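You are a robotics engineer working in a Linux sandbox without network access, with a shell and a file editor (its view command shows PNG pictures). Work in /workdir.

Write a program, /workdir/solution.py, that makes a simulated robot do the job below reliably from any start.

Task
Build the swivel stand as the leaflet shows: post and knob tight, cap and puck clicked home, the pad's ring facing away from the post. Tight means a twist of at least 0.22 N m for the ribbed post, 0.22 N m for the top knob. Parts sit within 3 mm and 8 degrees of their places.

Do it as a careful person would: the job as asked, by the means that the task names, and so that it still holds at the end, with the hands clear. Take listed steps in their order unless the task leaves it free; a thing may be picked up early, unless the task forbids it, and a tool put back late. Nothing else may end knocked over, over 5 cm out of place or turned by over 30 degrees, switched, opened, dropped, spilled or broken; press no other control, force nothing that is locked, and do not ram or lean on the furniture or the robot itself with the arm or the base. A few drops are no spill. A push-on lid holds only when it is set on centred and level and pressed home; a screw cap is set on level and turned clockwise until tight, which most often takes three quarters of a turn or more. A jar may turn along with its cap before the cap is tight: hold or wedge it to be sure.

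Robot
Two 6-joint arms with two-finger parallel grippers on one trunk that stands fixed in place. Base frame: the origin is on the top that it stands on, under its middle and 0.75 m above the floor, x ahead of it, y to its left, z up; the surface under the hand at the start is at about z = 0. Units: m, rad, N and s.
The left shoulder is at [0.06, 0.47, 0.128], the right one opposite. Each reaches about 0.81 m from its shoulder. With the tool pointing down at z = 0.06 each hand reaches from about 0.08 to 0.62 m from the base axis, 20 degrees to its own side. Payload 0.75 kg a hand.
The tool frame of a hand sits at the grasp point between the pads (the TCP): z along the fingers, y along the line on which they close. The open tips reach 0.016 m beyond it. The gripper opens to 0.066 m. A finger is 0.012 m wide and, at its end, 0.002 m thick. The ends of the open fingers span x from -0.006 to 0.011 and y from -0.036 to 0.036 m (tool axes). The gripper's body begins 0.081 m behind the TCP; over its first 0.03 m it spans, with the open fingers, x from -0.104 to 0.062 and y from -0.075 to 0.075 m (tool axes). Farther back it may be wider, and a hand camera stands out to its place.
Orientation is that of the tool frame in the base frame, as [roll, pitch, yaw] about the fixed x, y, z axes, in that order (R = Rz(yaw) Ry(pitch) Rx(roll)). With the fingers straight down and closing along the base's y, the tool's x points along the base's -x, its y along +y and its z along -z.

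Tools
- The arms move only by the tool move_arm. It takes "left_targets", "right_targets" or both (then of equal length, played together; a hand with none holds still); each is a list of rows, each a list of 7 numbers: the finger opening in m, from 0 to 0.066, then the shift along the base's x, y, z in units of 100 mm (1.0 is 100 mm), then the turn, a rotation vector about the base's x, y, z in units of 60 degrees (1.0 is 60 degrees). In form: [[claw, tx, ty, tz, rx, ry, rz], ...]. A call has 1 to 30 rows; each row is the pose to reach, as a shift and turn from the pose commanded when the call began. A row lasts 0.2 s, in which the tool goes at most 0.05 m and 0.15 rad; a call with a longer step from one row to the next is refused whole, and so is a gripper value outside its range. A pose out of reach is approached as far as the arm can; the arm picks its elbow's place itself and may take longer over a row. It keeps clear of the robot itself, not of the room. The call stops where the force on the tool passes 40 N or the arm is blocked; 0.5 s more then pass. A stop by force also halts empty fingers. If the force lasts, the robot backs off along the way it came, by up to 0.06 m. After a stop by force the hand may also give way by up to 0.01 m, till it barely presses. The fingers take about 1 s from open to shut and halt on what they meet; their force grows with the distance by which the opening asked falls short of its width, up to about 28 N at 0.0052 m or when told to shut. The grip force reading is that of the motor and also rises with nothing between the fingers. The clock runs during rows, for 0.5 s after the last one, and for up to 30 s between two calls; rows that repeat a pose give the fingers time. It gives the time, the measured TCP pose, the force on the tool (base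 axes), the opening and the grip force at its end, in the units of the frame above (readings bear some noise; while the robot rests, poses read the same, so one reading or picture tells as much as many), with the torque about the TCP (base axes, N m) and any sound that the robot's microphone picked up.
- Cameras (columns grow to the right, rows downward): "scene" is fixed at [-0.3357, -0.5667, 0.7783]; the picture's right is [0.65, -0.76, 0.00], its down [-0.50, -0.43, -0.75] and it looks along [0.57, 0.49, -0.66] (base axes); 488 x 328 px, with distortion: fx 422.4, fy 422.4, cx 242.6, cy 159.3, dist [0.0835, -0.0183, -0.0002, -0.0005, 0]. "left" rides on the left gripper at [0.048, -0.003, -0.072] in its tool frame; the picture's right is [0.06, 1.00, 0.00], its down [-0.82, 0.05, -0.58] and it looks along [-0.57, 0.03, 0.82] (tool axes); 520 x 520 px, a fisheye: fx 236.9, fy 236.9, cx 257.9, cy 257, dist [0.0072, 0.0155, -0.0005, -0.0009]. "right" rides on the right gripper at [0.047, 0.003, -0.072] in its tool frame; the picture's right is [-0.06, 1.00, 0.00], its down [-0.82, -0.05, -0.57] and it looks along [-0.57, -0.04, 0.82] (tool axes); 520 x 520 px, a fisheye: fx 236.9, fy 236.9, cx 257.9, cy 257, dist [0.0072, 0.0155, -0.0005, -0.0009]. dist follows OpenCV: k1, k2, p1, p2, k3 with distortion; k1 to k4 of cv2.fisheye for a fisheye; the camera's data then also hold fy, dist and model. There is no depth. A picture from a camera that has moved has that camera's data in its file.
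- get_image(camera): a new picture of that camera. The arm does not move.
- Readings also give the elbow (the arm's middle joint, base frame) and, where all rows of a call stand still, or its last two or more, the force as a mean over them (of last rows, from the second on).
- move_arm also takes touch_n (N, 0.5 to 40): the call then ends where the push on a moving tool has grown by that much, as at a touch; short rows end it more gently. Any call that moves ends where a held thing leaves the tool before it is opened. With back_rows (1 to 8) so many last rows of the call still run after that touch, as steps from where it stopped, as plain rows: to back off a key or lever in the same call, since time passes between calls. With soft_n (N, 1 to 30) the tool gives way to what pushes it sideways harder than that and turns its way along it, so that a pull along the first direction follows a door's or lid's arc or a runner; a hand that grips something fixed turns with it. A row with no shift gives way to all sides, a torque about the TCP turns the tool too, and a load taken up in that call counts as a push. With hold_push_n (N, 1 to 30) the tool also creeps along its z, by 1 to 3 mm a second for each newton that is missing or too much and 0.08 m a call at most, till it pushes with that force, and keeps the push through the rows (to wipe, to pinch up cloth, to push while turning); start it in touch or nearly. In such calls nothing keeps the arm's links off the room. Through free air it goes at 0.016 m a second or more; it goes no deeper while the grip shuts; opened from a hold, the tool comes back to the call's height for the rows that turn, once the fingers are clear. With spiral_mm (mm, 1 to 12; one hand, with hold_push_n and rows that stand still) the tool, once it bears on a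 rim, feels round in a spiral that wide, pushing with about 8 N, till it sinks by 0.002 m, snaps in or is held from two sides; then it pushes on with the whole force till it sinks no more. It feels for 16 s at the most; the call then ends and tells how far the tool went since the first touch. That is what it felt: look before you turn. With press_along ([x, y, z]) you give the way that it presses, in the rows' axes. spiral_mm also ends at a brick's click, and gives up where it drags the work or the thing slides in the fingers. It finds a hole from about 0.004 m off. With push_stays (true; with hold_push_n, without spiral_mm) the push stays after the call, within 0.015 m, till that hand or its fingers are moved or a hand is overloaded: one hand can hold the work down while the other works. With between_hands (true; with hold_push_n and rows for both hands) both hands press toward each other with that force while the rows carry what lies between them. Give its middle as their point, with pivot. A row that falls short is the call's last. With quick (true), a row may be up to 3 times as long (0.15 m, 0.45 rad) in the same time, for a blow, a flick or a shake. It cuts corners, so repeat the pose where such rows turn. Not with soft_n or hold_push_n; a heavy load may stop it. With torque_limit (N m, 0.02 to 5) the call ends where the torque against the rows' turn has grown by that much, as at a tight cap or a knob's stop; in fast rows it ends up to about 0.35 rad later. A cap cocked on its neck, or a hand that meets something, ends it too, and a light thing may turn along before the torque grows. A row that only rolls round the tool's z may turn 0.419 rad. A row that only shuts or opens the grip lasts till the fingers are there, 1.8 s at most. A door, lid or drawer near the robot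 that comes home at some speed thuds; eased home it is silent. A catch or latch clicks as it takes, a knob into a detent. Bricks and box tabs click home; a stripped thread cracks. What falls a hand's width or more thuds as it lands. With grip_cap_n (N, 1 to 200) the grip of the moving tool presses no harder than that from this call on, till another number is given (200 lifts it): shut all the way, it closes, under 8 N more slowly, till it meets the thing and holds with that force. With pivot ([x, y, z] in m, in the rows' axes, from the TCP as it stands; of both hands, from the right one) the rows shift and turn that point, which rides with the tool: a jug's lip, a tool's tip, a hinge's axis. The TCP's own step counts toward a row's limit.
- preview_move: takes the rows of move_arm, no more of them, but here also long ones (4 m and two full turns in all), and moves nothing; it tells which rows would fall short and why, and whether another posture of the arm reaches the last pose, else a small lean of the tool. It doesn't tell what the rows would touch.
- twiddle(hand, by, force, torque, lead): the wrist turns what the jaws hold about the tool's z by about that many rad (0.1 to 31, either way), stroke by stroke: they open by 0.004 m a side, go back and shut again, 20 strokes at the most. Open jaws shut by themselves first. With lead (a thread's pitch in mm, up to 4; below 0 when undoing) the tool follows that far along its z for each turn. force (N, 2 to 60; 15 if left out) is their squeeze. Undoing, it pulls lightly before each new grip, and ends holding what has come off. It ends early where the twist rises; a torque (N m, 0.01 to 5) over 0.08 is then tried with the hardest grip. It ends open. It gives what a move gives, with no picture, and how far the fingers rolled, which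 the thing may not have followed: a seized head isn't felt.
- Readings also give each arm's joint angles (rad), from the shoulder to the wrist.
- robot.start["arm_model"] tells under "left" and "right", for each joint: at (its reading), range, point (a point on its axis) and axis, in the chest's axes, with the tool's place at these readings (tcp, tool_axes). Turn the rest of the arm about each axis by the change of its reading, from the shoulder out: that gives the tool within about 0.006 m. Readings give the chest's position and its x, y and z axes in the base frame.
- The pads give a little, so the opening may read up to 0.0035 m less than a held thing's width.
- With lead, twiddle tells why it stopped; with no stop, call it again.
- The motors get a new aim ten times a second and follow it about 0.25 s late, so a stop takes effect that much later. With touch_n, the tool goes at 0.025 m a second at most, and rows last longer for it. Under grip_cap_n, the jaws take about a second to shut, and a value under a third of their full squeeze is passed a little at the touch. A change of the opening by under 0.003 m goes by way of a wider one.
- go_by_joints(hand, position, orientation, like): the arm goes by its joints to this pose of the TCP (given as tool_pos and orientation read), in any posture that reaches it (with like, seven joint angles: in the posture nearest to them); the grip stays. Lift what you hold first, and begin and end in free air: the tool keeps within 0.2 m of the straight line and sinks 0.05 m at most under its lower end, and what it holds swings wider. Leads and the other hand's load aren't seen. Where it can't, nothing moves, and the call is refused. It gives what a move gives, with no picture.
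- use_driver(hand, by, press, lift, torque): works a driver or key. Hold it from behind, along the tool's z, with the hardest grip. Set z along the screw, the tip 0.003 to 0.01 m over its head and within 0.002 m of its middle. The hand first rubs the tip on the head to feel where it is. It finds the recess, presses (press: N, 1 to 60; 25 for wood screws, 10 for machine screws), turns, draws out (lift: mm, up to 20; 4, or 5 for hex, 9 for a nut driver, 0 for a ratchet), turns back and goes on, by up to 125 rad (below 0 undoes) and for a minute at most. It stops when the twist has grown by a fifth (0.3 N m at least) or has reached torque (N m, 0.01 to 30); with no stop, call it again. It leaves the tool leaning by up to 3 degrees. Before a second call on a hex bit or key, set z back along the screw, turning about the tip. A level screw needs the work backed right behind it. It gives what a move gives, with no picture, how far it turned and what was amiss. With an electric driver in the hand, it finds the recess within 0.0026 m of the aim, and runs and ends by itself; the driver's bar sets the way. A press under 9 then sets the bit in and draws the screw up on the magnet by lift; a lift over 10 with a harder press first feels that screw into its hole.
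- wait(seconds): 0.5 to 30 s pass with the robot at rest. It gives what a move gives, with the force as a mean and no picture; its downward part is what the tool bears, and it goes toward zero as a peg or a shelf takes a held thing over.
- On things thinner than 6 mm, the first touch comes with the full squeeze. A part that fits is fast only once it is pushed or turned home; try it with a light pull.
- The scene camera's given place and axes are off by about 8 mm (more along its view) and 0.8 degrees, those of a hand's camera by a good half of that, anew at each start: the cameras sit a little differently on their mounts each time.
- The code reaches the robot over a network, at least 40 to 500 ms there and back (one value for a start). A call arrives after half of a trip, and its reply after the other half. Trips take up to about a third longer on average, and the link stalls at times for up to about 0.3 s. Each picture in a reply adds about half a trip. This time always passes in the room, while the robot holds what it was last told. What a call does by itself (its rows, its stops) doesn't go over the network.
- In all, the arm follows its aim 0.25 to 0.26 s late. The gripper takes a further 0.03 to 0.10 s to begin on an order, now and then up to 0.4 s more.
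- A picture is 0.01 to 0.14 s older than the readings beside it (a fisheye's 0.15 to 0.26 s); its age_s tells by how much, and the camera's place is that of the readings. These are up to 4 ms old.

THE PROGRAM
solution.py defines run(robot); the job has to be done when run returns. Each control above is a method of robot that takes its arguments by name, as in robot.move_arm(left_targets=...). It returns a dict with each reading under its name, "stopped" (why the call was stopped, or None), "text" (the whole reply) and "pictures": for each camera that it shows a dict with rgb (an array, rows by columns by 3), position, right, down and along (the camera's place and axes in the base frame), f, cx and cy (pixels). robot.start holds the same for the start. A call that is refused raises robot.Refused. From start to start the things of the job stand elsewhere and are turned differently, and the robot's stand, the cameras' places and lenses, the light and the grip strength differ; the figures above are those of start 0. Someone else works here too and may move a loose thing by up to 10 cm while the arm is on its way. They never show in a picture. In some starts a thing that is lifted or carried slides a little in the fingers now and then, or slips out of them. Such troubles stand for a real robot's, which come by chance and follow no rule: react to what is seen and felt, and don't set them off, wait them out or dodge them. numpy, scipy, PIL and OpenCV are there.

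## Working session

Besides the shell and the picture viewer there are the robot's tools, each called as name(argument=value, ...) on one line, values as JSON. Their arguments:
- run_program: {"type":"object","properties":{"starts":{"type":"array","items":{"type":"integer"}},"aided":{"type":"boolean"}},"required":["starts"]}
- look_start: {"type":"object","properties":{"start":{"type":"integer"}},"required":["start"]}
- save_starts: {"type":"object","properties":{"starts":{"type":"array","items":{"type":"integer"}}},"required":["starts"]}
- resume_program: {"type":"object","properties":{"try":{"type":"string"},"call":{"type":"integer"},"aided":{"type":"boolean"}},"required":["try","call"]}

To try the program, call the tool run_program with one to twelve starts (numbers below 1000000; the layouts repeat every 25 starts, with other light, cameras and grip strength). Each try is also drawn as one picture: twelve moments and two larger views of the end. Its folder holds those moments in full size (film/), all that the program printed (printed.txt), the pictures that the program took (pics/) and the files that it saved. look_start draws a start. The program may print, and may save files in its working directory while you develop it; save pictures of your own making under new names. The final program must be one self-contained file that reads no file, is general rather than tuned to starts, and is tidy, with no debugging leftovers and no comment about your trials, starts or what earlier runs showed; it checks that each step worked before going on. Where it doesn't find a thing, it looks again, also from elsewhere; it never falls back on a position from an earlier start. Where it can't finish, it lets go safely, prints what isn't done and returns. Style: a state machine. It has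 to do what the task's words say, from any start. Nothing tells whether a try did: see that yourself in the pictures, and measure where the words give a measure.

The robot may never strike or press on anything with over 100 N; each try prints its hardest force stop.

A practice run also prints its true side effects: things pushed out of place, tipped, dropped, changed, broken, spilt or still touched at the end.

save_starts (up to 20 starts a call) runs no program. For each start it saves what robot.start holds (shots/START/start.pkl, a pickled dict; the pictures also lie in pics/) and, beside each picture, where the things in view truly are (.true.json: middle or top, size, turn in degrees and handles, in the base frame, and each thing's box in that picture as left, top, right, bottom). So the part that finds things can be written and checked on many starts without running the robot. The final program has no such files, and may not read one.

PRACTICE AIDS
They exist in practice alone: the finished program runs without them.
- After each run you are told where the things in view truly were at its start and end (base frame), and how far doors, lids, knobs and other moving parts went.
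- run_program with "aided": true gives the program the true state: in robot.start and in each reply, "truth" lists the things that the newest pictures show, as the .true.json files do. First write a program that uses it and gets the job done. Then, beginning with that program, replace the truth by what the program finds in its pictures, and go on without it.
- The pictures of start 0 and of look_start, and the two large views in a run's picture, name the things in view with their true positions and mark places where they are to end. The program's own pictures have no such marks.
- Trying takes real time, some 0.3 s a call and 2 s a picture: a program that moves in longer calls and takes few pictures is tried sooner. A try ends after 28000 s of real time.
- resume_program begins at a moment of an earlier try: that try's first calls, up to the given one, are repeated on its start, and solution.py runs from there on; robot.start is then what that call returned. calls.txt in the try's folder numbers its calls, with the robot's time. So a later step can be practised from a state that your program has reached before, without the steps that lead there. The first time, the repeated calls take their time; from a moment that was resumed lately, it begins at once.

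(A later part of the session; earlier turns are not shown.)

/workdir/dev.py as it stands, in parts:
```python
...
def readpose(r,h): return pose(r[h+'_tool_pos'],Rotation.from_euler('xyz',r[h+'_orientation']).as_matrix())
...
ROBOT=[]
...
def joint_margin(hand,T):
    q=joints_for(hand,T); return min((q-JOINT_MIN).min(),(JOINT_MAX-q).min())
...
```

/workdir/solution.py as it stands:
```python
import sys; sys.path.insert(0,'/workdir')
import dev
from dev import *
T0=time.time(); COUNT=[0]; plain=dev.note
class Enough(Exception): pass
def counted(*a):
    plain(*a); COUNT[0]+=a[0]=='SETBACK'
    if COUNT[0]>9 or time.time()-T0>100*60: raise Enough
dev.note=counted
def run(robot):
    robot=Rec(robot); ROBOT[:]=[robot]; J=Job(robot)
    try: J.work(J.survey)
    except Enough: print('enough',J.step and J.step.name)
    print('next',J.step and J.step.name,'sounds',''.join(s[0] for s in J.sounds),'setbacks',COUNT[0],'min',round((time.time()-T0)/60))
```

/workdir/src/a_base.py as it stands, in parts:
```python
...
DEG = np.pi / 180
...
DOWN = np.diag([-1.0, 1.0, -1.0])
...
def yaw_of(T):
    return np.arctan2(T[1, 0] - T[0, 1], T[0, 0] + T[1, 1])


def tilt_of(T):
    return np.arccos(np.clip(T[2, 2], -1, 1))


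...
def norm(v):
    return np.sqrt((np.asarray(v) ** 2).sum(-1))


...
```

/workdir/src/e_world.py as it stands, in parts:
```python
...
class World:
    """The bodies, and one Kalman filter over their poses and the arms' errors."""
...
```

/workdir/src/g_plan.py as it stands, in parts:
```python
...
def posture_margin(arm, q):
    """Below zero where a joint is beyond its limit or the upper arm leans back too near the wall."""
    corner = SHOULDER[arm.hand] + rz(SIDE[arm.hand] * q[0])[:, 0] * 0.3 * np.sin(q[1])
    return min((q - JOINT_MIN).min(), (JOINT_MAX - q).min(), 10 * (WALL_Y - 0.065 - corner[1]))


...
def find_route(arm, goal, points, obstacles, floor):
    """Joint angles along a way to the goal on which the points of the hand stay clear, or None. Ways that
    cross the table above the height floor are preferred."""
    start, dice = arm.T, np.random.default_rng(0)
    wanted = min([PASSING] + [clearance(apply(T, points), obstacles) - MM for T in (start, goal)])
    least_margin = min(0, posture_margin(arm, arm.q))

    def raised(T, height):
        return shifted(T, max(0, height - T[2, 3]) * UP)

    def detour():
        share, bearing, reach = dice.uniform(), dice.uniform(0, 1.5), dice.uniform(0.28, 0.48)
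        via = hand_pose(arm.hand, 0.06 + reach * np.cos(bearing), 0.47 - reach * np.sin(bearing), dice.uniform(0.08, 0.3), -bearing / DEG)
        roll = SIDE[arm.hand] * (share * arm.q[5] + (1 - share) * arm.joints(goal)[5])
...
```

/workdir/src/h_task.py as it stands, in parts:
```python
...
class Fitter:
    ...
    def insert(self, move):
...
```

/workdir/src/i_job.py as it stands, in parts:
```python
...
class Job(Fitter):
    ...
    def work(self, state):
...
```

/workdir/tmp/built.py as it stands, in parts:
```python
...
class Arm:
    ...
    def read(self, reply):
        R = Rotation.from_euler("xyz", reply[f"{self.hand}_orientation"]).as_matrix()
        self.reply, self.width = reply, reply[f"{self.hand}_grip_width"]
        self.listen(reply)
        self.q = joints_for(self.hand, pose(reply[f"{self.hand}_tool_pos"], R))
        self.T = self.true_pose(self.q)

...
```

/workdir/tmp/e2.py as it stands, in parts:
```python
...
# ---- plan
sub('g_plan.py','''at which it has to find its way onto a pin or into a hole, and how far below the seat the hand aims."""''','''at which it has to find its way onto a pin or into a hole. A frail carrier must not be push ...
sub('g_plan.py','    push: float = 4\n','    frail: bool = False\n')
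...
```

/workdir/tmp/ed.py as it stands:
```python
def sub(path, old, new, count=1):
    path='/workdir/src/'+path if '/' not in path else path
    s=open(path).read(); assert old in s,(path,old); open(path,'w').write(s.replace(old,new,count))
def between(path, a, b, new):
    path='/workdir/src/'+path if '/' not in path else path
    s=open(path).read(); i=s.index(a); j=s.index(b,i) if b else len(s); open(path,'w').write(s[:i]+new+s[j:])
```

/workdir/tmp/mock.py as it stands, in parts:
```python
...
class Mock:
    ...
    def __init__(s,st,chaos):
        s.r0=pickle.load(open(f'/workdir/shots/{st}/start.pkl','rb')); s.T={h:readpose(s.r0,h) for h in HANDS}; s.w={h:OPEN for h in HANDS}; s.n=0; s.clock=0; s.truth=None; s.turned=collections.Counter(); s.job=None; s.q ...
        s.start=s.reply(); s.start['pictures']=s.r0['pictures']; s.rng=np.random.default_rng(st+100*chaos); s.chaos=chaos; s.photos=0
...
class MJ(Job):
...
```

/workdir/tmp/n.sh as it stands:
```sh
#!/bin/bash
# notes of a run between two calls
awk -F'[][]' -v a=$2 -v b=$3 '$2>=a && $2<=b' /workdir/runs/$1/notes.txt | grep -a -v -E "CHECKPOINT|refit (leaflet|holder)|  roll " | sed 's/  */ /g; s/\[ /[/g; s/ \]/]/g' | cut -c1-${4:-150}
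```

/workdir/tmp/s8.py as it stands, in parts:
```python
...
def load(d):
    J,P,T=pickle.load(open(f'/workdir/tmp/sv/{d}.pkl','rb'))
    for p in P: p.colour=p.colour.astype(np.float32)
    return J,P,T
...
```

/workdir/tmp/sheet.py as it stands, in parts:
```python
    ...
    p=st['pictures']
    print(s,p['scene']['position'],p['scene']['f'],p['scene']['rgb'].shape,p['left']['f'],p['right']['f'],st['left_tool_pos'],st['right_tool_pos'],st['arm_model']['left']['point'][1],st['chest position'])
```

save_starts(starts=[148])

```text
shots/148: start.pkl, pics/000_scene.true.json, pics/000_right.true.json, pics/000_left.true.json
```

```bash
cd /workdir && export OPENBLAS_NUM_THREADS=1; head -8 runs/030_start148/calls.txt; ls shots | wc -l; ls shots/900 shots/148; cat > tmp/z5.py <<'EOF'
import sys; sys.path.insert(0,'/workdir/tmp')
from mock import *
class Done(Exception): pass
class A(MJ):
    def photograph(s,a): return None
def cal(*a): raise Done
World.calibrate=cal
rows=[]
for st in sorted(int(d) for d in os.listdir('shots') if d.isdigit()):
    R=Mock(st,0); ROBOT[:]=[R]; J=R.job=A(R); J.log=[]; dev.note=lambda *a: J.log.append(f'{R.n} {a[1]}') if a[0]=='SETBACK' else None
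    rows.append(np.r_[J.arms[0].T[:3,3],J.arms[1].T[:3,3]])
    try: J.work(J.survey); J.log.append('FAILED')
    except Done: pass
    if J.log: print(st,rows[-1]*1e3,J.log)
print(np.min(rows,0)*1e3,np.max(rows,0)*1e3)
EOF
python tmp/z5.py
```

```text
1 1.4 s go_by_joints
2 4.0 s move_arm
3 5.0 s go_by_joints
4 6.7 s move_arm
5 7.7 s move_arm
6 11.6 s move_arm
7 11.8 s get_image
8 14.7 s move_arm
67
shots/148:
pics
start.pkl

shots/900:
pics
start.pkl
148 [ 287.    -8.5  208.4  445.4 -397.3  234.4] ['3 the left arm finds no free way', '5 the left arm finds no free way', '7 the left arm finds no free way', '9 the left arm finds no free way', '11 the left arm finds no free way', '13 the left arm finds no free way', '15 the left arm finds no free way', '17 the left arm finds no free way', '19 the left arm finds no free way', '21 the left arm finds no free way', '23 the left arm finds no free way', '25 the left arm finds no free way', '27 the left arm finds no free way', '29 the left arm finds no free way', '31 the left arm finds no free way', '33 the left arm finds no free way', '35 the left arm finds no free way', '37 the left arm finds no free way', '37 the left arm finds no free way', 'FAILED']
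918 [ 287.2   -7.7  208.3  355.1 -329.9  291.6] ['3 the left arm finds no free way', '5 the left arm finds no free way', '7 the left arm finds no free way', '9 the left arm finds no free way', '11 the left arm finds no free way', '13 the left arm finds no free way', '15 the left arm finds no free way', '17 the left arm finds no free way', '19 the left arm finds no free way', '21 the left arm finds no free way', '23 the left arm finds no free way', '25 the left arm finds no free way', '27 the left arm finds no free way', '29 the left arm finds no free way', '31 the left arm finds no free way', '33 the left arm finds no free way', '35 the left arm finds no free way', '37 the left arm finds no free way', '37 the left arm finds no free way', 'FAILED']
[ 282.8   -9.8  201.8  269.1 -448.5  208.9] [424.6 470.3 305.3 445.4 -50.9 340.8]
```

save_starts(starts=[940,941,942,943,944,945,946,947,948,949,950,951,952,953,954,955,956,957,958,959])

```text
shots/940: start.pkl, pics/000_scene.true.json, pics/000_right.true.json, pics/000_left.true.json
shots/941: start.pkl, pics/000_scene.true.json, pics/000_right.true.json, pics/000_left.true.json
shots/942: start.pkl, pics/000_scene.true.json, pics/000_right.true.json, pics/000_left.true.json
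shots/943: start.pkl, pics/000_scene.true.json, pics/000_right.true.json, pics/000_left.true.json
shots/944: start.pkl, pics/000_scene.true.json, pics/000_right.true.json, pics/000_left.true.json
shots/945: start.pkl, pics/000_scene.true.json, pics/000_right.true.json, pics/000_left.true.json
shots/946: start.pkl, pics/000_scene.true.json, pics/000_right.true.json, pics/000_left.true.json
shots/947: start.pkl, pics/000_scene.true.json, pics/000_right.true.json, pics/000_left.true.json
shots/948: start.pkl, pics/000_scene.true.json, pics/000_right.true.json, pics/000_left.true.json
shots/949: start.pkl, pics/000_scene.true.json, pics/000_right.true.json, pics/000_left.true.json
shots/950: start.pkl, pics/000_scene.true.json, pics/000_right.true.json, pics/000_left.true.json
shots/951: start.pkl, pics/000_scene.true.json, pics/000_right.true.json, pics/000_left.true.json
shots/952: start.pkl, pics/000_scene.true.json, pics/000_right.true.json, pics/000_left.true.json
shots/953: start.pkl, pics/000_scene.true.json, pics/000_right.true.json, pics/000_left.true.json
shots/954: start.pkl, pics/000_scene.true.json, pics/000_right.true.json, pics/000_left.true.json
shots/955: start.pkl, pics/000_scene.true.json, pics/000_right.true.json, pics/000_left.true.json
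shots/956: start.pkl, pics/000_scene.true.json, pics/000_right.true.json, pics/000_left.true.json
shots/957: start.pkl, pics/000_scene.true.json, pics/000_right.true.json, pics/000_left.true.json
shots/958: start.pkl, pics/000_scene.true.json, pics/000_right.true.json, pics/000_left.true.json
shots/959: start.pkl, pics/000_scene.true.json, pics/000_right.true.json, pics/000_left.true.json
```

save_starts(starts=[960,961,962,963,964,965,966,967,968,969,970,971,972,973,974,975,976,977,978,979])

```text
shots/960: start.pkl, pics/000_scene.true.json, pics/000_right.true.json, pics/000_left.true.json
shots/961: start.pkl, pics/000_scene.true.json, pics/000_right.true.json, pics/000_left.true.json
shots/962: start.pkl, pics/000_scene.true.json, pics/000_right.true.json, pics/000_left.true.json
shots/963: start.pkl, pics/000_scene.true.json, pics/000_right.true.json, pics/000_left.true.json
shots/964: start.pkl, pics/000_scene.true.json, pics/000_right.true.json, pics/000_left.true.json
shots/965: start.pkl, pics/000_scene.true.json, pics/000_right.true.json, pics/000_left.true.json
shots/966: start.pkl, pics/000_scene.true.json, pics/000_right.true.json, pics/000_left.true.json
shots/967: start.pkl, pics/000_scene.true.json, pics/000_right.true.json, pics/000_left.true.json
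shots/968: start.pkl, pics/000_scene.true.json, pics/000_right.true.json, pics/000_left.true.json
shots/969: start.pkl, pics/000_scene.true.json, pics/000_right.true.json, pics/000_left.true.json
shots/970: start.pkl, pics/000_scene.true.json, pics/000_right.true.json, pics/000_left.true.json
shots/971: start.pkl, pics/000_scene.true.json, pics/000_right.true.json, pics/000_left.true.json
shots/972: start.pkl, pics/000_scene.true.json, pics/000_right.true.json, pics/000_left.true.json
shots/973: start.pkl, pics/000_scene.true.json, pics/000_right.true.json, pics/000_left.true.json
shots/974: start.pkl, pics/000_scene.true.json, pics/000_right.true.json, pics/000_left.true.json
shots/975: start.pkl, pics/000_scene.true.json, pics/000_right.true.json, pics/000_left.true.json
shots/976: start.pkl, pics/000_scene.true.json, pics/000_right.true.json, pics/000_left.true.json
shots/977: start.pkl, pics/000_scene.true.json, pics/000_right.true.json, pics/000_left.true.json
shots/978: start.pkl, pics/000_scene.true.json, pics/000_right.true.json, pics/000_left.true.json
shots/979: start.pkl, pics/000_scene.true.json, pics/000_right.true.json, pics/000_left.true.json
```

```bash
cd /workdir && export OPENBLAS_NUM_THREADS=1; python - <<'EOF'
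import sys; sys.path.insert(0,'/workdir/tmp')
from ed import *
sub('g_plan.py','least_margin = min(0, posture_margin(arm, arm.q))','least_margin = min(0, posture_margin(arm, arm.q) - 0.002)')
from dev import *
rows=[]
for st in sorted(int(d) for d in os.listdir('shots') if d.isdigit()):
    r=pickle.load(open(f'shots/{st}/start.pkl','rb')); L,R=readpose(r,'left'),readpose(r,'right')
    rows.append((st,norm((L-R)[:3,3]),joint_margin('left',L),joint_margin('right',R),*L[:3,3]*1e3,*R[:3,3]*1e3,*[yaw_of(T[:3,:3]@DOWN)/DEG for T in (L,R)],*[180-tilt_of(T)/DEG for T in (L,R)]))
    if st==148: print(r['left_joint angles'],[j['range'] for j in r['arm_model']['left']['joints']] if 'joints' in r['arm_model']['left'] else list(r['arm_model']['left']))
rows=np.array(rows)
for k in (1,2,3): print(rows[np.argsort(rows[:,k])[:4]])
print(rows.min(0),rows.max(0),sep='\n')
EOF
python tmp/z5.py | cut -c1-200; cat src/a_base.py
```

```text
[1.127, 0.801, 0.0, 0.379, 0.002, 1.984, 1.117] ['at', 'range', 'point', 'axis', 'slides', 'tcp', 'tool_axes']
[[  20.      0.23    0.21    0.47  349.8    42.6   208.4   301.8  -183.2   245.8    -0.5     0.33    1.38    1.29]
 [  24.      0.24    0.18    0.27  287.5     3.4   208.6   284.1  -210.8   310.2    -0.38    0.27    1.21    1.12]
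 [   5.      0.24    0.44    0.31  304.9   179.6   255.2   347.9   -50.9   209.     -0.21    0.5     1.29    1.29]
 [ 907.      0.25    0.34    0.54  347.6    57.1   208.4   370.7  -190.1   210.3    -0.33    0.39    1.43    1.33]]
[[  18.      0.38   -0.08    0.38  287.2    -9.8   208.3   308.3  -382.8   282.9    -0.44    0.04    1.37    1.04]
 [ 901.      0.35   -0.07    0.2   351.2    26.4   209.2   297.7  -294.4   336.7    -0.38    0.1     1.22    1.1 ]
 [ 974.      0.33   -0.06    0.26  351.4    27.2   208.4   313.1  -277.7   319.     -0.39    0.1     1.38    1.17]
 [  16.      0.41   -0.05    0.44  287.2    -8.2   208.6   408.5  -399.    259.9    -0.5     0.09    1.44    1.13]]
[[ 926.      0.36    0.28    0.19  286.7    12.4   208.8   269.1  -320.9   340.8    -0.5     0.09    1.34    0.94]
 [ 940.      0.37    0.08    0.2   350.6    33.1   208.3   288.1  -304.8   338.4    -0.38    0.1     1.32    1.01]
 [ 901.      0.35   -0.07    0.2   351.2    26.4   209.2   297.7  -294.4   336.7    -0.38    0.1     1.22    1.1 ]
 [  19.      0.33    0.25    0.21  287.      9.3   208.7   297.6  -294.5   335.4    -0.5     0.21    1.31    1.01]]
[   0.      0.23   -0.08    0.19  282.8    -9.8   201.8   268.4  -452.    208.9    -0.61   -0.03    0.73    0.92]
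[979.     0.92   0.65   0.6  424.6  471.8  305.3  445.4  -50.9  340.8    0.26   0.61   1.49   1.33]
[ 282.8   -9.8  201.8  268.4 -452.   208.9] [424.6 471.8 305.3 445.4 -50.9 340.8]
import itertools
import re
from dataclasses import dataclass, field, replace
from functools import cached_property, lru_cache

import cv2
import numpy as np
from scipy.optimize import linear_sum_assignment
from scipy.spatial.transform import Rotation

MM = 1e-3
DEG = np.pi / 180
HANDS = ("left", "right")
OPEN = 0.066
UP = np.array([0.0, 0.0, 1.0])
DOWN = np.diag([-1.0, 1.0, -1.0])


# ---------------------------------------------------------------- poses

def rx(a):
    c, s = np.cos(a), np.sin(a)
    return np.array([[1.0, 0, 0], [0, c, -s], [0, s, c]])


def ry(a):
    c, s = np.cos(a), np.sin(a)
    return np.array([[c, 0, s], [0, 1.0, 0], [-s, 0, c]])


def rz(a):
    c, s = np.cos(a), np.sin(a)
    return np.array([[c, -s, 0], [s, c, 0], [0, 0, 1.0]])


def turn(vector):
    return cv2.Rodrigues(np.array(vector, float))[0]


def turn_vector(R):
    return Rotation.from_matrix(R).as_rotvec()


def pose(p=(0, 0, 0), R=None):
    T = np.eye(4)
    T[:3, 3] = p
    if R is not None:
        T[:3, :3] = R
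    return T


def inverse(T):
    return pose(-T[:3, 3] @ T[:3, :3], T[:3, :3].T)


def apply(T, points):
    return np.asarray(points) @ T[:3, :3].T + T[:3, 3]


def shifted(T, shift):
    return pose(T[:3, 3] + shift, T[:3, :3])


def nudged(T, twist):
    """T shifted by twist[:3] and turned about its own origin by twist[3:], in base axes."""
    return pose(T[:3, 3] + twist[:3], turn(twist[3:]) @ T[:3, :3])


def twist_between(A, B):
    """The twist that nudges A onto B."""
    return np.r_[B[:3, 3] - A[:3, 3], turn_vector(B[:3, :3] @ A[:3, :3].T)]


def skew(v):
    return np.array([[0.0, -v[2], v[1]], [v[2], 0, -v[0]], [-v[1], v[0], 0]])


def adjoint(T):
    """Turns a twist in the frame T into one about the base's origin."""
    A = np.kron(np.eye(2), T[:3, :3])
    A[:3, 3:] = skew(T[:3, 3]) @ T[:3, :3]
    return A


def yaw_of(T):
    return np.arctan2(T[1, 0] - T[0, 1], T[0, 0] + T[1, 1])


def tilt_of(T):
    return np.arccos(np.clip(T[2, 2], -1, 1))


def is_tilted(T):
    return tilt_of(T) > 5 * DEG


def has_toppled(T):
    return tilt_of(T) > 45 * DEG


def wrap(a, period=2 * np.pi):
    return (a + period / 2) % period - period / 2


def norm(v):
    return np.sqrt((np.asarray(v) ** 2).sum(-1))


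def unit(v):
    return v / np.maximum(norm(v), 1e-12)[..., None]


def cross(a, b):
    return a[..., [1, 2, 0]] * b[..., [2, 0, 1]] - a[..., [2, 0, 1]] * b[..., [1, 2, 0]]


# ---------------------------------------------------------------- kinematics

SIDE = {"left": -1.0, "right": 1.0}
SHOULDER = {"left": np.array([0.06, 0.47, 0.128]), "right": np.array([0.06, -0.47, 0.128])}
UPPER_ARM, FOREARM, WRIST_TO_TCP, ELBOW_SET = 0.30588, 0.3, 0.19974, 0.1959
JOINT_MIN = np.array([-2.9, -1.7, 0.42, -1.5, 0.4, -2.97])
JOINT_MAX = np.array([2.9, 1.17, 3.02, 1.5, 2.14, 2.97])


def joint_axes(hand, q):
    """The tool pose, and each joint's axis and a point on it."""
    s, shoulder = SIDE[hand], SHOULDER[hand]
    waist = rz(s * q[0])
    elbow = shoulder + (waist @ ry(q[1] + ELBOW_SET))[:, 2] * UPPER_ARM
    forearm = waist @ ry(q[1] + q[2]) @ rz(s * q[3])
    wrist = elbow + forearm[:, 2] * FOREARM
    R = forearm @ ry(q[4]) @ rz(s * q[5])
    axes = np.array([s * UP, waist[:, 1], waist[:, 1], s * forearm[:, 2], forearm[:, 1], s * R[:, 2]])
    return pose(wrist + R[:, 2] * WRIST_TO_TCP, R), axes, np.array([shoulder] * 2 + [elbow] + [wrist] * 3)


def forward(hand, q):
    return joint_axes(hand, q)[0]


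def jacobian(hand, q):
    T, axes, points = joint_axes(hand, q)
    return np.vstack([cross(axes, T[:3, 3] - points).T, axes.T])


def joints_for(hand, T):
    """Elbow-up joint angles; the elbow is straight where T is too far away."""
    s = SIDE[hand]
    wrist = T[:3, 3] - T[:3, 2] * WRIST_TO_TCP - SHOULDER[hand]
    heading = np.arctan2(wrist[1], wrist[0])
    span = np.clip(norm(wrist), 0.02, UPPER_ARM + FOREARM - 1e-6)
    slope = np.arctan2(norm(wrist[:2]), wrist[2])
    upper = slope - np.arccos((UPPER_ARM ** 2 + span ** 2 - FOREARM ** 2) / (2 * UPPER_ARM * span)) - ELBOW_SET
    fore = slope + np.arccos((FOREARM ** 2 + span ** 2 - UPPER_ARM ** 2) / (2 * FOREARM * span))
    M = (rz(heading) @ ry(fore)).T @ T[:3, :3]
    return np.array([s * heading, upper, fore - upper, s * np.arctan2(M[1, 2], M[0, 2]),
                     np.arccos(np.clip(M[2, 2], -1, 1)), s * np.arctan2(M[2, 1], -M[2, 0])])
```

```bash
cd /workdir && cat build.py; python build.py tmp/built.py; cat > tmp/lint.py <<'EOF'
import ast,re,sys,collections
s=open(sys.argv[1]).read(); t=ast.parse(s); words=collections.Counter(re.findall(r'[A-Za-z_]\w*',re.sub(r'""".*?"""','',s,flags=re.S)))
loads=collections.Counter([n.id for n in ast.walk(t) if isinstance(n,ast.Name) and isinstance(n.ctx,ast.Load)]+[n.attr for n in ast.walk(t) if isinstance(n,ast.Attribute) and isinstance(n.ctx,ast.Load)])
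for n in ast.walk(t):
    if isinstance(n,(ast.FunctionDef,ast.ClassDef)) and not loads[n.name] and not n.name.startswith('__'): print('unused def',n.name)
    if isinstance(n,ast.alias) and not loads[n.asname or n.name]: print('unused import',n.name)
    if isinstance(n,ast.Attribute) and isinstance(n.ctx,ast.Store) and not loads[n.attr]: print('unused attr',n.attr)
    if isinstance(n,ast.Name) and isinstance(n.ctx,ast.Store) and not loads[n.id] and n.id!='_': print('unused name',n.id,n.lineno)
    if isinstance(n,ast.FunctionDef):
        L={m.id for m in ast.walk(n) if isinstance(m,ast.Name) and isinstance(m.ctx,ast.Load)}
        for v in {m.id for m in ast.walk(n) if isinstance(m,ast.Name) and isinstance(m.ctx,ast.Store)}|{a.arg for a in n.args.args}:
            if v not in L and v not in('_','self'): print('unused local',n.name,v)
import builtins
defs={n.id for n in ast.walk(t) if isinstance(n,ast.Name) and isinstance(n.ctx,ast.Store)}|{n.name for n in ast.walk(t) if isinstance(n,(ast.FunctionDef,ast.ClassDef,ast.ExceptHandler))}|{n.arg for n in ast.walk(t) if isinstance(n,ast.arg)}|{n.asname or n.name for n in ast.walk(t) if isinstance(n,ast.alias)}|set(dir(builtins))
print('undefined',{n.id for n in ast.walk(t) if isinstance(n,ast.Name)}-defs)
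for i,l in enumerate(s.split('\n'),1):
    if len(l)>120: print(i,l)
print('--- comments')
for i,l in enumerate(s.split('\n'),1):
    if '#' in l and '# ---' not in l: print(i,l.strip()[:140])
EOF
python tmp/lint.py tmp/built.py
```

```text
import glob,re,ast,sys
out=[]
for f in sorted(glob.glob('/workdir/src/*.py')):
    for line in open(f).read().split('\n')[:-1]:
        if line.endswith('# DEV'): continue
        if line.endswith('  # DEDENT'): line=line[4:-len('  # DEDENT')]
        out.append(line)
s='\n'.join(out)+'\n'; tree=ast.parse(s)
open(sys.argv[1] if len(sys.argv)>1 else '/workdir/solution.py','w').write(s)
words=re.findall(r'\w+',s)
names=[n.name for n in ast.walk(tree) if isinstance(n,(ast.FunctionDef,ast.ClassDef))]+[n.id for n in ast.walk(tree) if isinstance(n,ast.Name)]+[n.attr for n in ast.walk(tree) if isinstance(n,ast.Attribute) and isinstance(n.ctx,ast.Store)]
import builtins
print('lines',len(out),'long',sum(len(l)>120 for l in out),'used once',sorted({n for n in names if words.count(n)==1 and not hasattr(builtins,n)}))
for f in ast.walk(tree):
    if isinstance(f,ast.FunctionDef):
        N=[n for n in ast.walk(f) if isinstance(n,ast.Name)]
        un={n.id for n in N if isinstance(n.ctx,ast.Store)}|{a.arg for a in f.args.args}
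        un-={n.id for n in N if isinstance(n.ctx,ast.Load)}|{'_','self'}
        if un: print('unused in',f.name,un)
lines 2241 long 16 used once ['RED_SIDE', 'WHITE_SIDE', 'run']
unused def run
unused import field
unused name WHITE_SIDE 163
unused name RED_SIDE 163
undefined set()
554     matched = [sum(edges[body].matched(photo.camera, body.T, within) for body in bodies) for photo, edges in views.items()]
598     right_way = np.clip(2.5 * np.maximum((slope * unit(contrast)[:, None]).sum(2), hue) / (strength + 1e-9), either_way, 1)
1206         grid = np.stack(np.meshgrid(*map(np.arange, TABLE_LOW, TABLE_HIGH, (CELL, CELL)), [height], indexing="ij"), -1)[:, :, 0]
1211             weight = sample(self.open[photo], pixels, cv2.INTER_NEAREST) * np.minimum(camera[2, 3] / norm(points), 0.85) ** 4
1232             sight = apply(inverse(self.cameras[photo]), body.T[:3, 3] + [[0, 0, 0.01], [0.012, 0, 0], [-0.006, 0.01, 0], [-0.006, -0.01, 0]])
1243                 terms = [edges[body].normal_equations(self.cameras[photo], body.T, reach / 2) for photo, edges in views.items()]
1257         paint = cast([body], camera[:3, 3], photo.lens.rays(pixels.reshape(-1, 2)) @ camera[:3, :3].T)[1].reshape(pixels.shape[:2])
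1458     Body("foot", [box((102, 102), 75, 0, 20, DARK), disc(72, 0, 170, DARK)], pose(SHOULDER[hand] * [1, 1, 0])) for hand in HANDS]
1475     tips, rest = (clearance(np.vstack(swept[:, (points[:, 2] > -3 * MM) == tip]), obstacles, 0.02) for tip in (True, False))
1499             if shown.mean() > 0.7 and total < least and arm.joints(T)[0] < 1.6 and clearance(apply(T, points), hands) > 0.035:
1523         via = hand_pose(arm.hand, 0.06 + reach * np.cos(bearing), 0.47 - reach * np.sin(bearing), dice.uniform(0.08, 0.3), -bearing / DEG)
1541             if swept[:, 2].min() > min(0.008, apply(start, points)[:, 2].min() - MM) and clearance(swept, obstacles, PASSING) >= wanted:
1740         beside = obstacles + [other for other in self.world.group(body) if other.kind not in (body.kind, "post", "knob")]
1791         costs = [pose_cost(arm, shifted(goal @ inverse(body.local), 5 * MM * UP), rise - 5 * MM, points, obstacles, 0) for goal in goals]
1899             while way * angle < 2.6 and clearance(apply(arm.T @ pose(R=rz(angle + way * 0.1 - arm.roll)), points), obstacles) > 0.01:
1977                 if norm(apply(body.T, surface_points(body.solids))[:, :2] - site[:2]).min() < KEEP_OUT.get(body.kind, 0.105)]
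--- comments
164 # Colours relative to that of the table top.
321 # How a dropped part may come to lie: tilted about y after a turn about z, in degrees.
324 # Parts whose ends have the same outline; only the underside has a hole that is wider than this (mm, along y).
330 # Corners of a finger's outline in the tool frame, for the finger at +y with the gripper shut.
336 NO_MATCH = (0.45, None)  # A match is a score and a pose.
508 p = 2 * solid.paint + 1 - p  # A body that lies has its sides lit and its ends in the shade.
595 # A shadow may turn the contrast round within one paint, and leave only the hue to tell a thing from the table.
870 # How a part may have moved in the fingers between two looks, in the tool's axes.
1115 # The turns (degrees) at which a kind's footprint is sought, and further ones that give the same footprint.
1334 # The stand is carried by the topmost thing that is fixed to its plate, once the named part is on.
1812 self.world.lose(body)  # It goes on to tip or roll.
1835 # A hand's own camera tells least along the tool's x; past the pad it sees nothing of the seat.
1949 # Things are sought in these rounds, the large ones first.
2175 move.seat = pose(move.seat[:3, 3])  # It is the same either way round, and the pad's turn counts from it.
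```

```bash
cd /workdir && f(){ tmp/n.sh $@ 110 | sed 's/ err \[nan nan nan\]//; s/(None, None, None, None)//; s/\/None//' | grep -v -E "watch|set down"; echo; }; f 030_start145 795 850; f 030_start146 845 910; f 030_start151 866 905; f 030_start148 820 860;  f 030_start150 240 275
```

```text
[795] refit cap 0.826 0.899 [0.62 0.01 0.03 0.58 195.87 0.12]
[795] look 0.988 0.79 [0.31 0.69 38.] tilt 12.1
[800] look 0.819 0.869 [0.3 -0.8 15.38] tilt 0.5
[805] peck [-0.03 0.88 9.5] [0.36 1.79 8.39] entry 8.0 F [-1.1, -1.8, 5.5]
[807] refit cap 0.56 0.73 [1.22 -0.07 -1.88 0.05 16.66 -0.01]
[807] look 0.699 0.871 [-0.52 0.51 9.97] tilt 0.9
[807] SETBACK the cap has shifted in the fingers
[826] pick cap right lean 0.178 width 0.017 off [-0.37 0.13 0.68 -2.48 -1.86 1.44]
[828] in hand 0.965 [-0.64 -0.01 0.49 1.64 -7.22 0.02]
[832] look 0.811 0.793 [-1.27 0. 34.74] tilt 1.6
[837] look 0.696 0.84 [-0.17 0.47 14.63] tilt 1.6
[840] peck [-0.46 -1.21 8.19] [0.22 -0.33 5.89] entry 8.0 F [-1.7, -3.9, 0.4]
[842] look 0.87 0.851 [0.35 -0.44 5.97] tilt 0.6
[843] down [0.22 0.04 1.41] F [3.7, 7.2, 2.4]
[844] TEXT heard: snap
[844] press 12 140.049 [-0.5, 0.3, 9.2]
[849] seen 0.846 [0.08 -0.04 -0.26 -0.07 0.46 0.05] 

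[848] peck [0.26 0.71 14.15] [-0.1 -0.01 8.41] entry 8.0 F [-1.4, -4.3, 6.6]
[850] look 0.61 0.882 [-0.29 0.01 8.54] tilt 0.3
[860] peck [0.4 0.97 14.77] [0.43 1.27 9.22] entry 8.0 F [-2.7, -4.7, 6.2]
[862] refit cap 0.615 0.728 [2.38 -0.03 -3.24 -0.4 42.86 0.04]
[862] look 0.808 0.894 [-1.51 -2.63 11.95] tilt 2.6
[862] SETBACK the cap has shifted in the fingers
[880] pick cap right lean 0.182 width 0.017 off [-0.84 0.42 -0.1 -2.39 -2.1 4.67]
[882] in hand 0.966 [-0.93 -0.03 -0.18 1.62 -4.67 0.01]
[886] refit cap 0.799 0.84 [1.2 0.04 -0.81 -1.3 208.33 0.1]
[886] look 0.879 0.814 [0.7 -2.05 37.25] tilt 11.9
[891] look 0.765 0.876 [-1.21 -1.1 16.46] tilt 0.8
[895] peck [0.36 0.3 11.48] [0.21 0.19 7.89] entry 8.0 F [-1.9, -3.2, 4.8]
[897] look 0.657 0.879 [0.07 0.09 8.07] tilt 0.2
[900] peck [-0.01 -0.72 10.69] [-0.08 -0.52 5.4] entry 8.0 F [-1.3, -2.6, 2.0]
[902] look 0.704 0.878 [-0.27 -0.83 5.51] tilt 0.2
[903] down [0.56 0.19 1.96] F [-0.5, -0.7, 10.2]
[904] press 12 141.086 [2.4, 5.1, 13.3]
[905] press 19 140.69 [1.6, 3.3, 18.4]
[906] TEXT heard: snap
[906] press 26 139.179 [1.6, 2.4, 25.0]

[870] peck [-0.73 0.33 11.29] [-0.2 0.79 6.55] entry 8.0 F [-1.1, -2.3, 2.2]
[872] look 0.731 0.871 [-0.41 0.73 6.82] tilt 0.4
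[877] peck [0.03 0.18 11.51] [-0.11 -0.23 4.42] entry 8.0 F [-2.0, -3.6, 0.7]
[879] refit cap 0.847 0.893 [1.98 -0.11 -2.18 -0.45 213.41 -0.22]
[879] look 0.981 0.882 [-0.88 -2.04 6.53] tilt 13.6
[879] SETBACK the cap has shifted in the fingers
[898] pick cap right lean 0.354 width 0.017 off [-0.41 -0.16 0.29 0.8 -6.12 -1.19]
[900] in hand 0.968 [-0.47 0.03 0.21 1.2 -5.75 -0.01]
[904] look 0.802 0.818 [0.6 -2.08 31.46] tilt 0.4

[828] pick puck right lean 9.841 width 0.027 off [1.35 0.36 -1.2 -9.49 -3.06 5.12]
[830] in hand 0.901 [1.64 -0.06 -1.14 -0.1 -4.88 -0.12]
[834] refit puck 0.811 0.909 [0.26 0.15 -1.2 -4.74 3.23 0.95]
[834] look 0.954 0.896 [1.24 0.11 30.56] tilt 5.3
[834] SETBACK the puck has shifted in the fingers
[854] pick puck right lean 10.002 width 0.026 off [0.85 0.36 -1. -3.51 0.01 -2.11]
[856] in hand 0.966 [-0.01 -0.15 -1.01 6.56 -10.12 -2.25]
[860] look 0.89 0.935 [1.54 -0.96 32.93] tilt 4.1

[240] refit slug 0.83 0.87 [1.11 0.04 -2.88 3.2 6.4 0.24]
[240] look 0.851 0.843 [-0.11 -2.27 65.71] tilt 0.8
[240] SETBACK the slug has shifted in the fingers
[258] pick slug right lean 0.288 width 0.027 off [0.09 -0.51 0.23 -2.88 4.12 3.95]
[260] in hand 0.987 [-0.47 -0.01 -0.1 -1.58 -6.38 -0.04]
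[264] look 0.843 0.847 [1.78 -2.4 65.3] tilt 0.6
[268] look 0.767 0.817 [0.69 1.13 11.96] tilt 0.7
[274] peck [-0.3 0.8 4.82] [0.22 0.02 4.13] entry 4.5 F [-0.7, -5.0, 6.7]
```

```bash
cd /workdir && ls && export OPENBLAS_NUM_THREADS=1 && python build.py tmp/built.py; python tmp/lint.py tmp/built.py; wc tmp/built.py; cat build.py; cat tmp/ed.py
```

```text
__pycache__
build.py
dev.py
explib.py
geo.py
kin.py
pics
runs
shots
solution.py
src
start0
tmp
lines 2241 long 16 used once ['RED_SIDE', 'WHITE_SIDE', 'run']
unused def run
unused import field
unused name WHITE_SIDE 163
unused name RED_SIDE 163
undefined set()
554     matched = [sum(edges[body].matched(photo.camera, body.T, within) for body in bodies) for photo, edges in views.items()]
598     right_way = np.clip(2.5 * np.maximum((slope * unit(contrast)[:, None]).sum(2), hue) / (strength + 1e-9), either_way, 1)
1206         grid = np.stack(np.meshgrid(*map(np.arange, TABLE_LOW, TABLE_HIGH, (CELL, CELL)), [height], indexing="ij"), -1)[:, :, 0]
1211             weight = sample(self.open[photo], pixels, cv2.INTER_NEAREST) * np.minimum(camera[2, 3] / norm(points), 0.85) ** 4
1232             sight = apply(inverse(self.cameras[photo]), body.T[:3, 3] + [[0, 0, 0.01], [0.012, 0, 0], [-0.006, 0.01, 0], [-0.006, -0.01, 0]])
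1243                 terms = [edges[body].normal_equations(self.cameras[photo], body.T, reach / 2) for photo, edges in views.items()]
1257         paint = cast([body], camera[:3, 3], photo.lens.rays(pixels.reshape(-1, 2)) @ camera[:3, :3].T)[1].reshape(pixels.shape[:2])
1458     Body("foot", [box((102, 102), 75, 0, 20, DARK), disc(72, 0, 170, DARK)], pose(SHOULDER[hand] * [1, 1, 0])) for hand in HANDS]
1475     tips, rest = (clearance(np.vstack(swept[:, (points[:, 2] > -3 * MM) == tip]), obstacles, 0.02) for tip in (True, False))
1499             if shown.mean() > 0.7 and total < least and arm.joints(T)[0] < 1.6 and clearance(apply(T, points), hands) > 0.035:
1523         via = hand_pose(arm.hand, 0.06 + reach * np.cos(bearing), 0.47 - reach * np.sin(bearing), dice.uniform(0.08, 0.3), -bearing / DEG)
1541             if swept[:, 2].min() > min(0.008, apply(start, points)[:, 2].min() - MM) and clearance(swept, obstacles, PASSING) >= wanted:
1740         beside = obstacles + [other for other in self.world.group(body) if other.kind not in (body.kind, "post", "knob")]
1791         costs = [pose_cost(arm, shifted(goal @ inverse(body.local), 5 * MM * UP), rise - 5 * MM, points, obstacles, 0) for goal in goals]
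1899             while way * angle < 2.6 and clearance(apply(arm.T @ pose(R=rz(angle + way * 0.1 - arm.roll)), points), obstacles) > 0.01:
1977                 if norm(apply(body.T, surface_points(body.solids))[:, :2] - site[:2]).min() < KEEP_OUT.get(body.kind, 0.105)]
--- comments
164 # Colours relative to that of the table top.
321 # How a dropped part may come to lie: tilted about y after a turn about z, in degrees.
324 # Parts whose ends have the same outline; only the underside has a hole that is wider than this (mm, along y).
330 # Corners of a finger's outline in the tool frame, for the finger at +y with the gripper shut.
336 NO_MATCH = (0.45, None)  # A match is a score and a pose.
508 p = 2 * solid.paint + 1 - p  # A body that lies has its sides lit and its ends in the shade.
595 # A shadow may turn the contrast round within one paint, and leave only the hue to tell a thing from the table.
870 # How a part may have moved in the fingers between two looks, in the tool's axes.
1115 # The turns (degrees) at which a kind's footprint is sought, and further ones that give the same footprint.
1334 # The stand is carried by the topmost thing that is fixed to its plate, once the named part is on.
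1812 self.world.lose(body)  # It goes on to tip or roll.
1835 # A hand's own camera tells least along the tool's x; past the pad it sees nothing of the seat.
1949 # Things are sought in these rounds, the large ones first.
2175 move.seat = pose(move.seat[:3, 3])  # It is the same either way round, and the pad's turn counts from it.
  2241  14081 112856 tmp/built.py
import glob,re,ast,sys
out=[]
for f in sorted(glob.glob('/workdir/src/*.py')):
    for line in open(f).read().split('\n')[:-1]:
        if line.endswith('# DEV'): continue
        if line.endswith('  # DEDENT'): line=line[4:-len('  # DEDENT')]
        out.append(line)
s='\n'.join(out)+'\n'; tree=ast.parse(s)
open(sys.argv[1] if len(sys.argv)>1 else '/workdir/solution.py','w').write(s)
words=re.findall(r'\w+',s)
names=[n.name for n in ast.walk(tree) if isinstance(n,(ast.FunctionDef,ast.ClassDef))]+[n.id for n in ast.walk(tree) if isinstance(n,ast.Name)]+[n.attr for n in ast.walk(tree) if isinstance(n,ast.Attribute) and isinstance(n.ctx,ast.Store)]
import builtins
print('lines',len(out),'long',sum(len(l)>120 for l in out),'used once',sorted({n for n in names if words.count(n)==1 and not hasattr(builtins,n)}))
for f in ast.walk(tree):
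    if isinstance(f,ast.FunctionDef):
        N=[n for n in ast.walk(f) if isinstance(n,ast.Name)]
        un={n.id for n in N if isinstance(n.ctx,ast.Store)}|{a.arg for a in f.args.args}
        un-={n.id for n in N if isinstance(n.ctx,ast.Load)}|{'_','self'}
        if un: print('unused in',f.name,un)
def sub(path, old, new, count=1):
    path='/workdir/src/'+path if '/' not in path else path
    s=open(path).read(); assert old in s,(path,old); open(path,'w').write(s.replace(old,new,count))
def between(path, a, b, new):
    path='/workdir/src/'+path if '/' not in path else path
    s=open(path).read(); i=s.index(a); j=s.index(b,i) if b else len(s); open(path,'w').write(s[:i]+new+s[j:])
```

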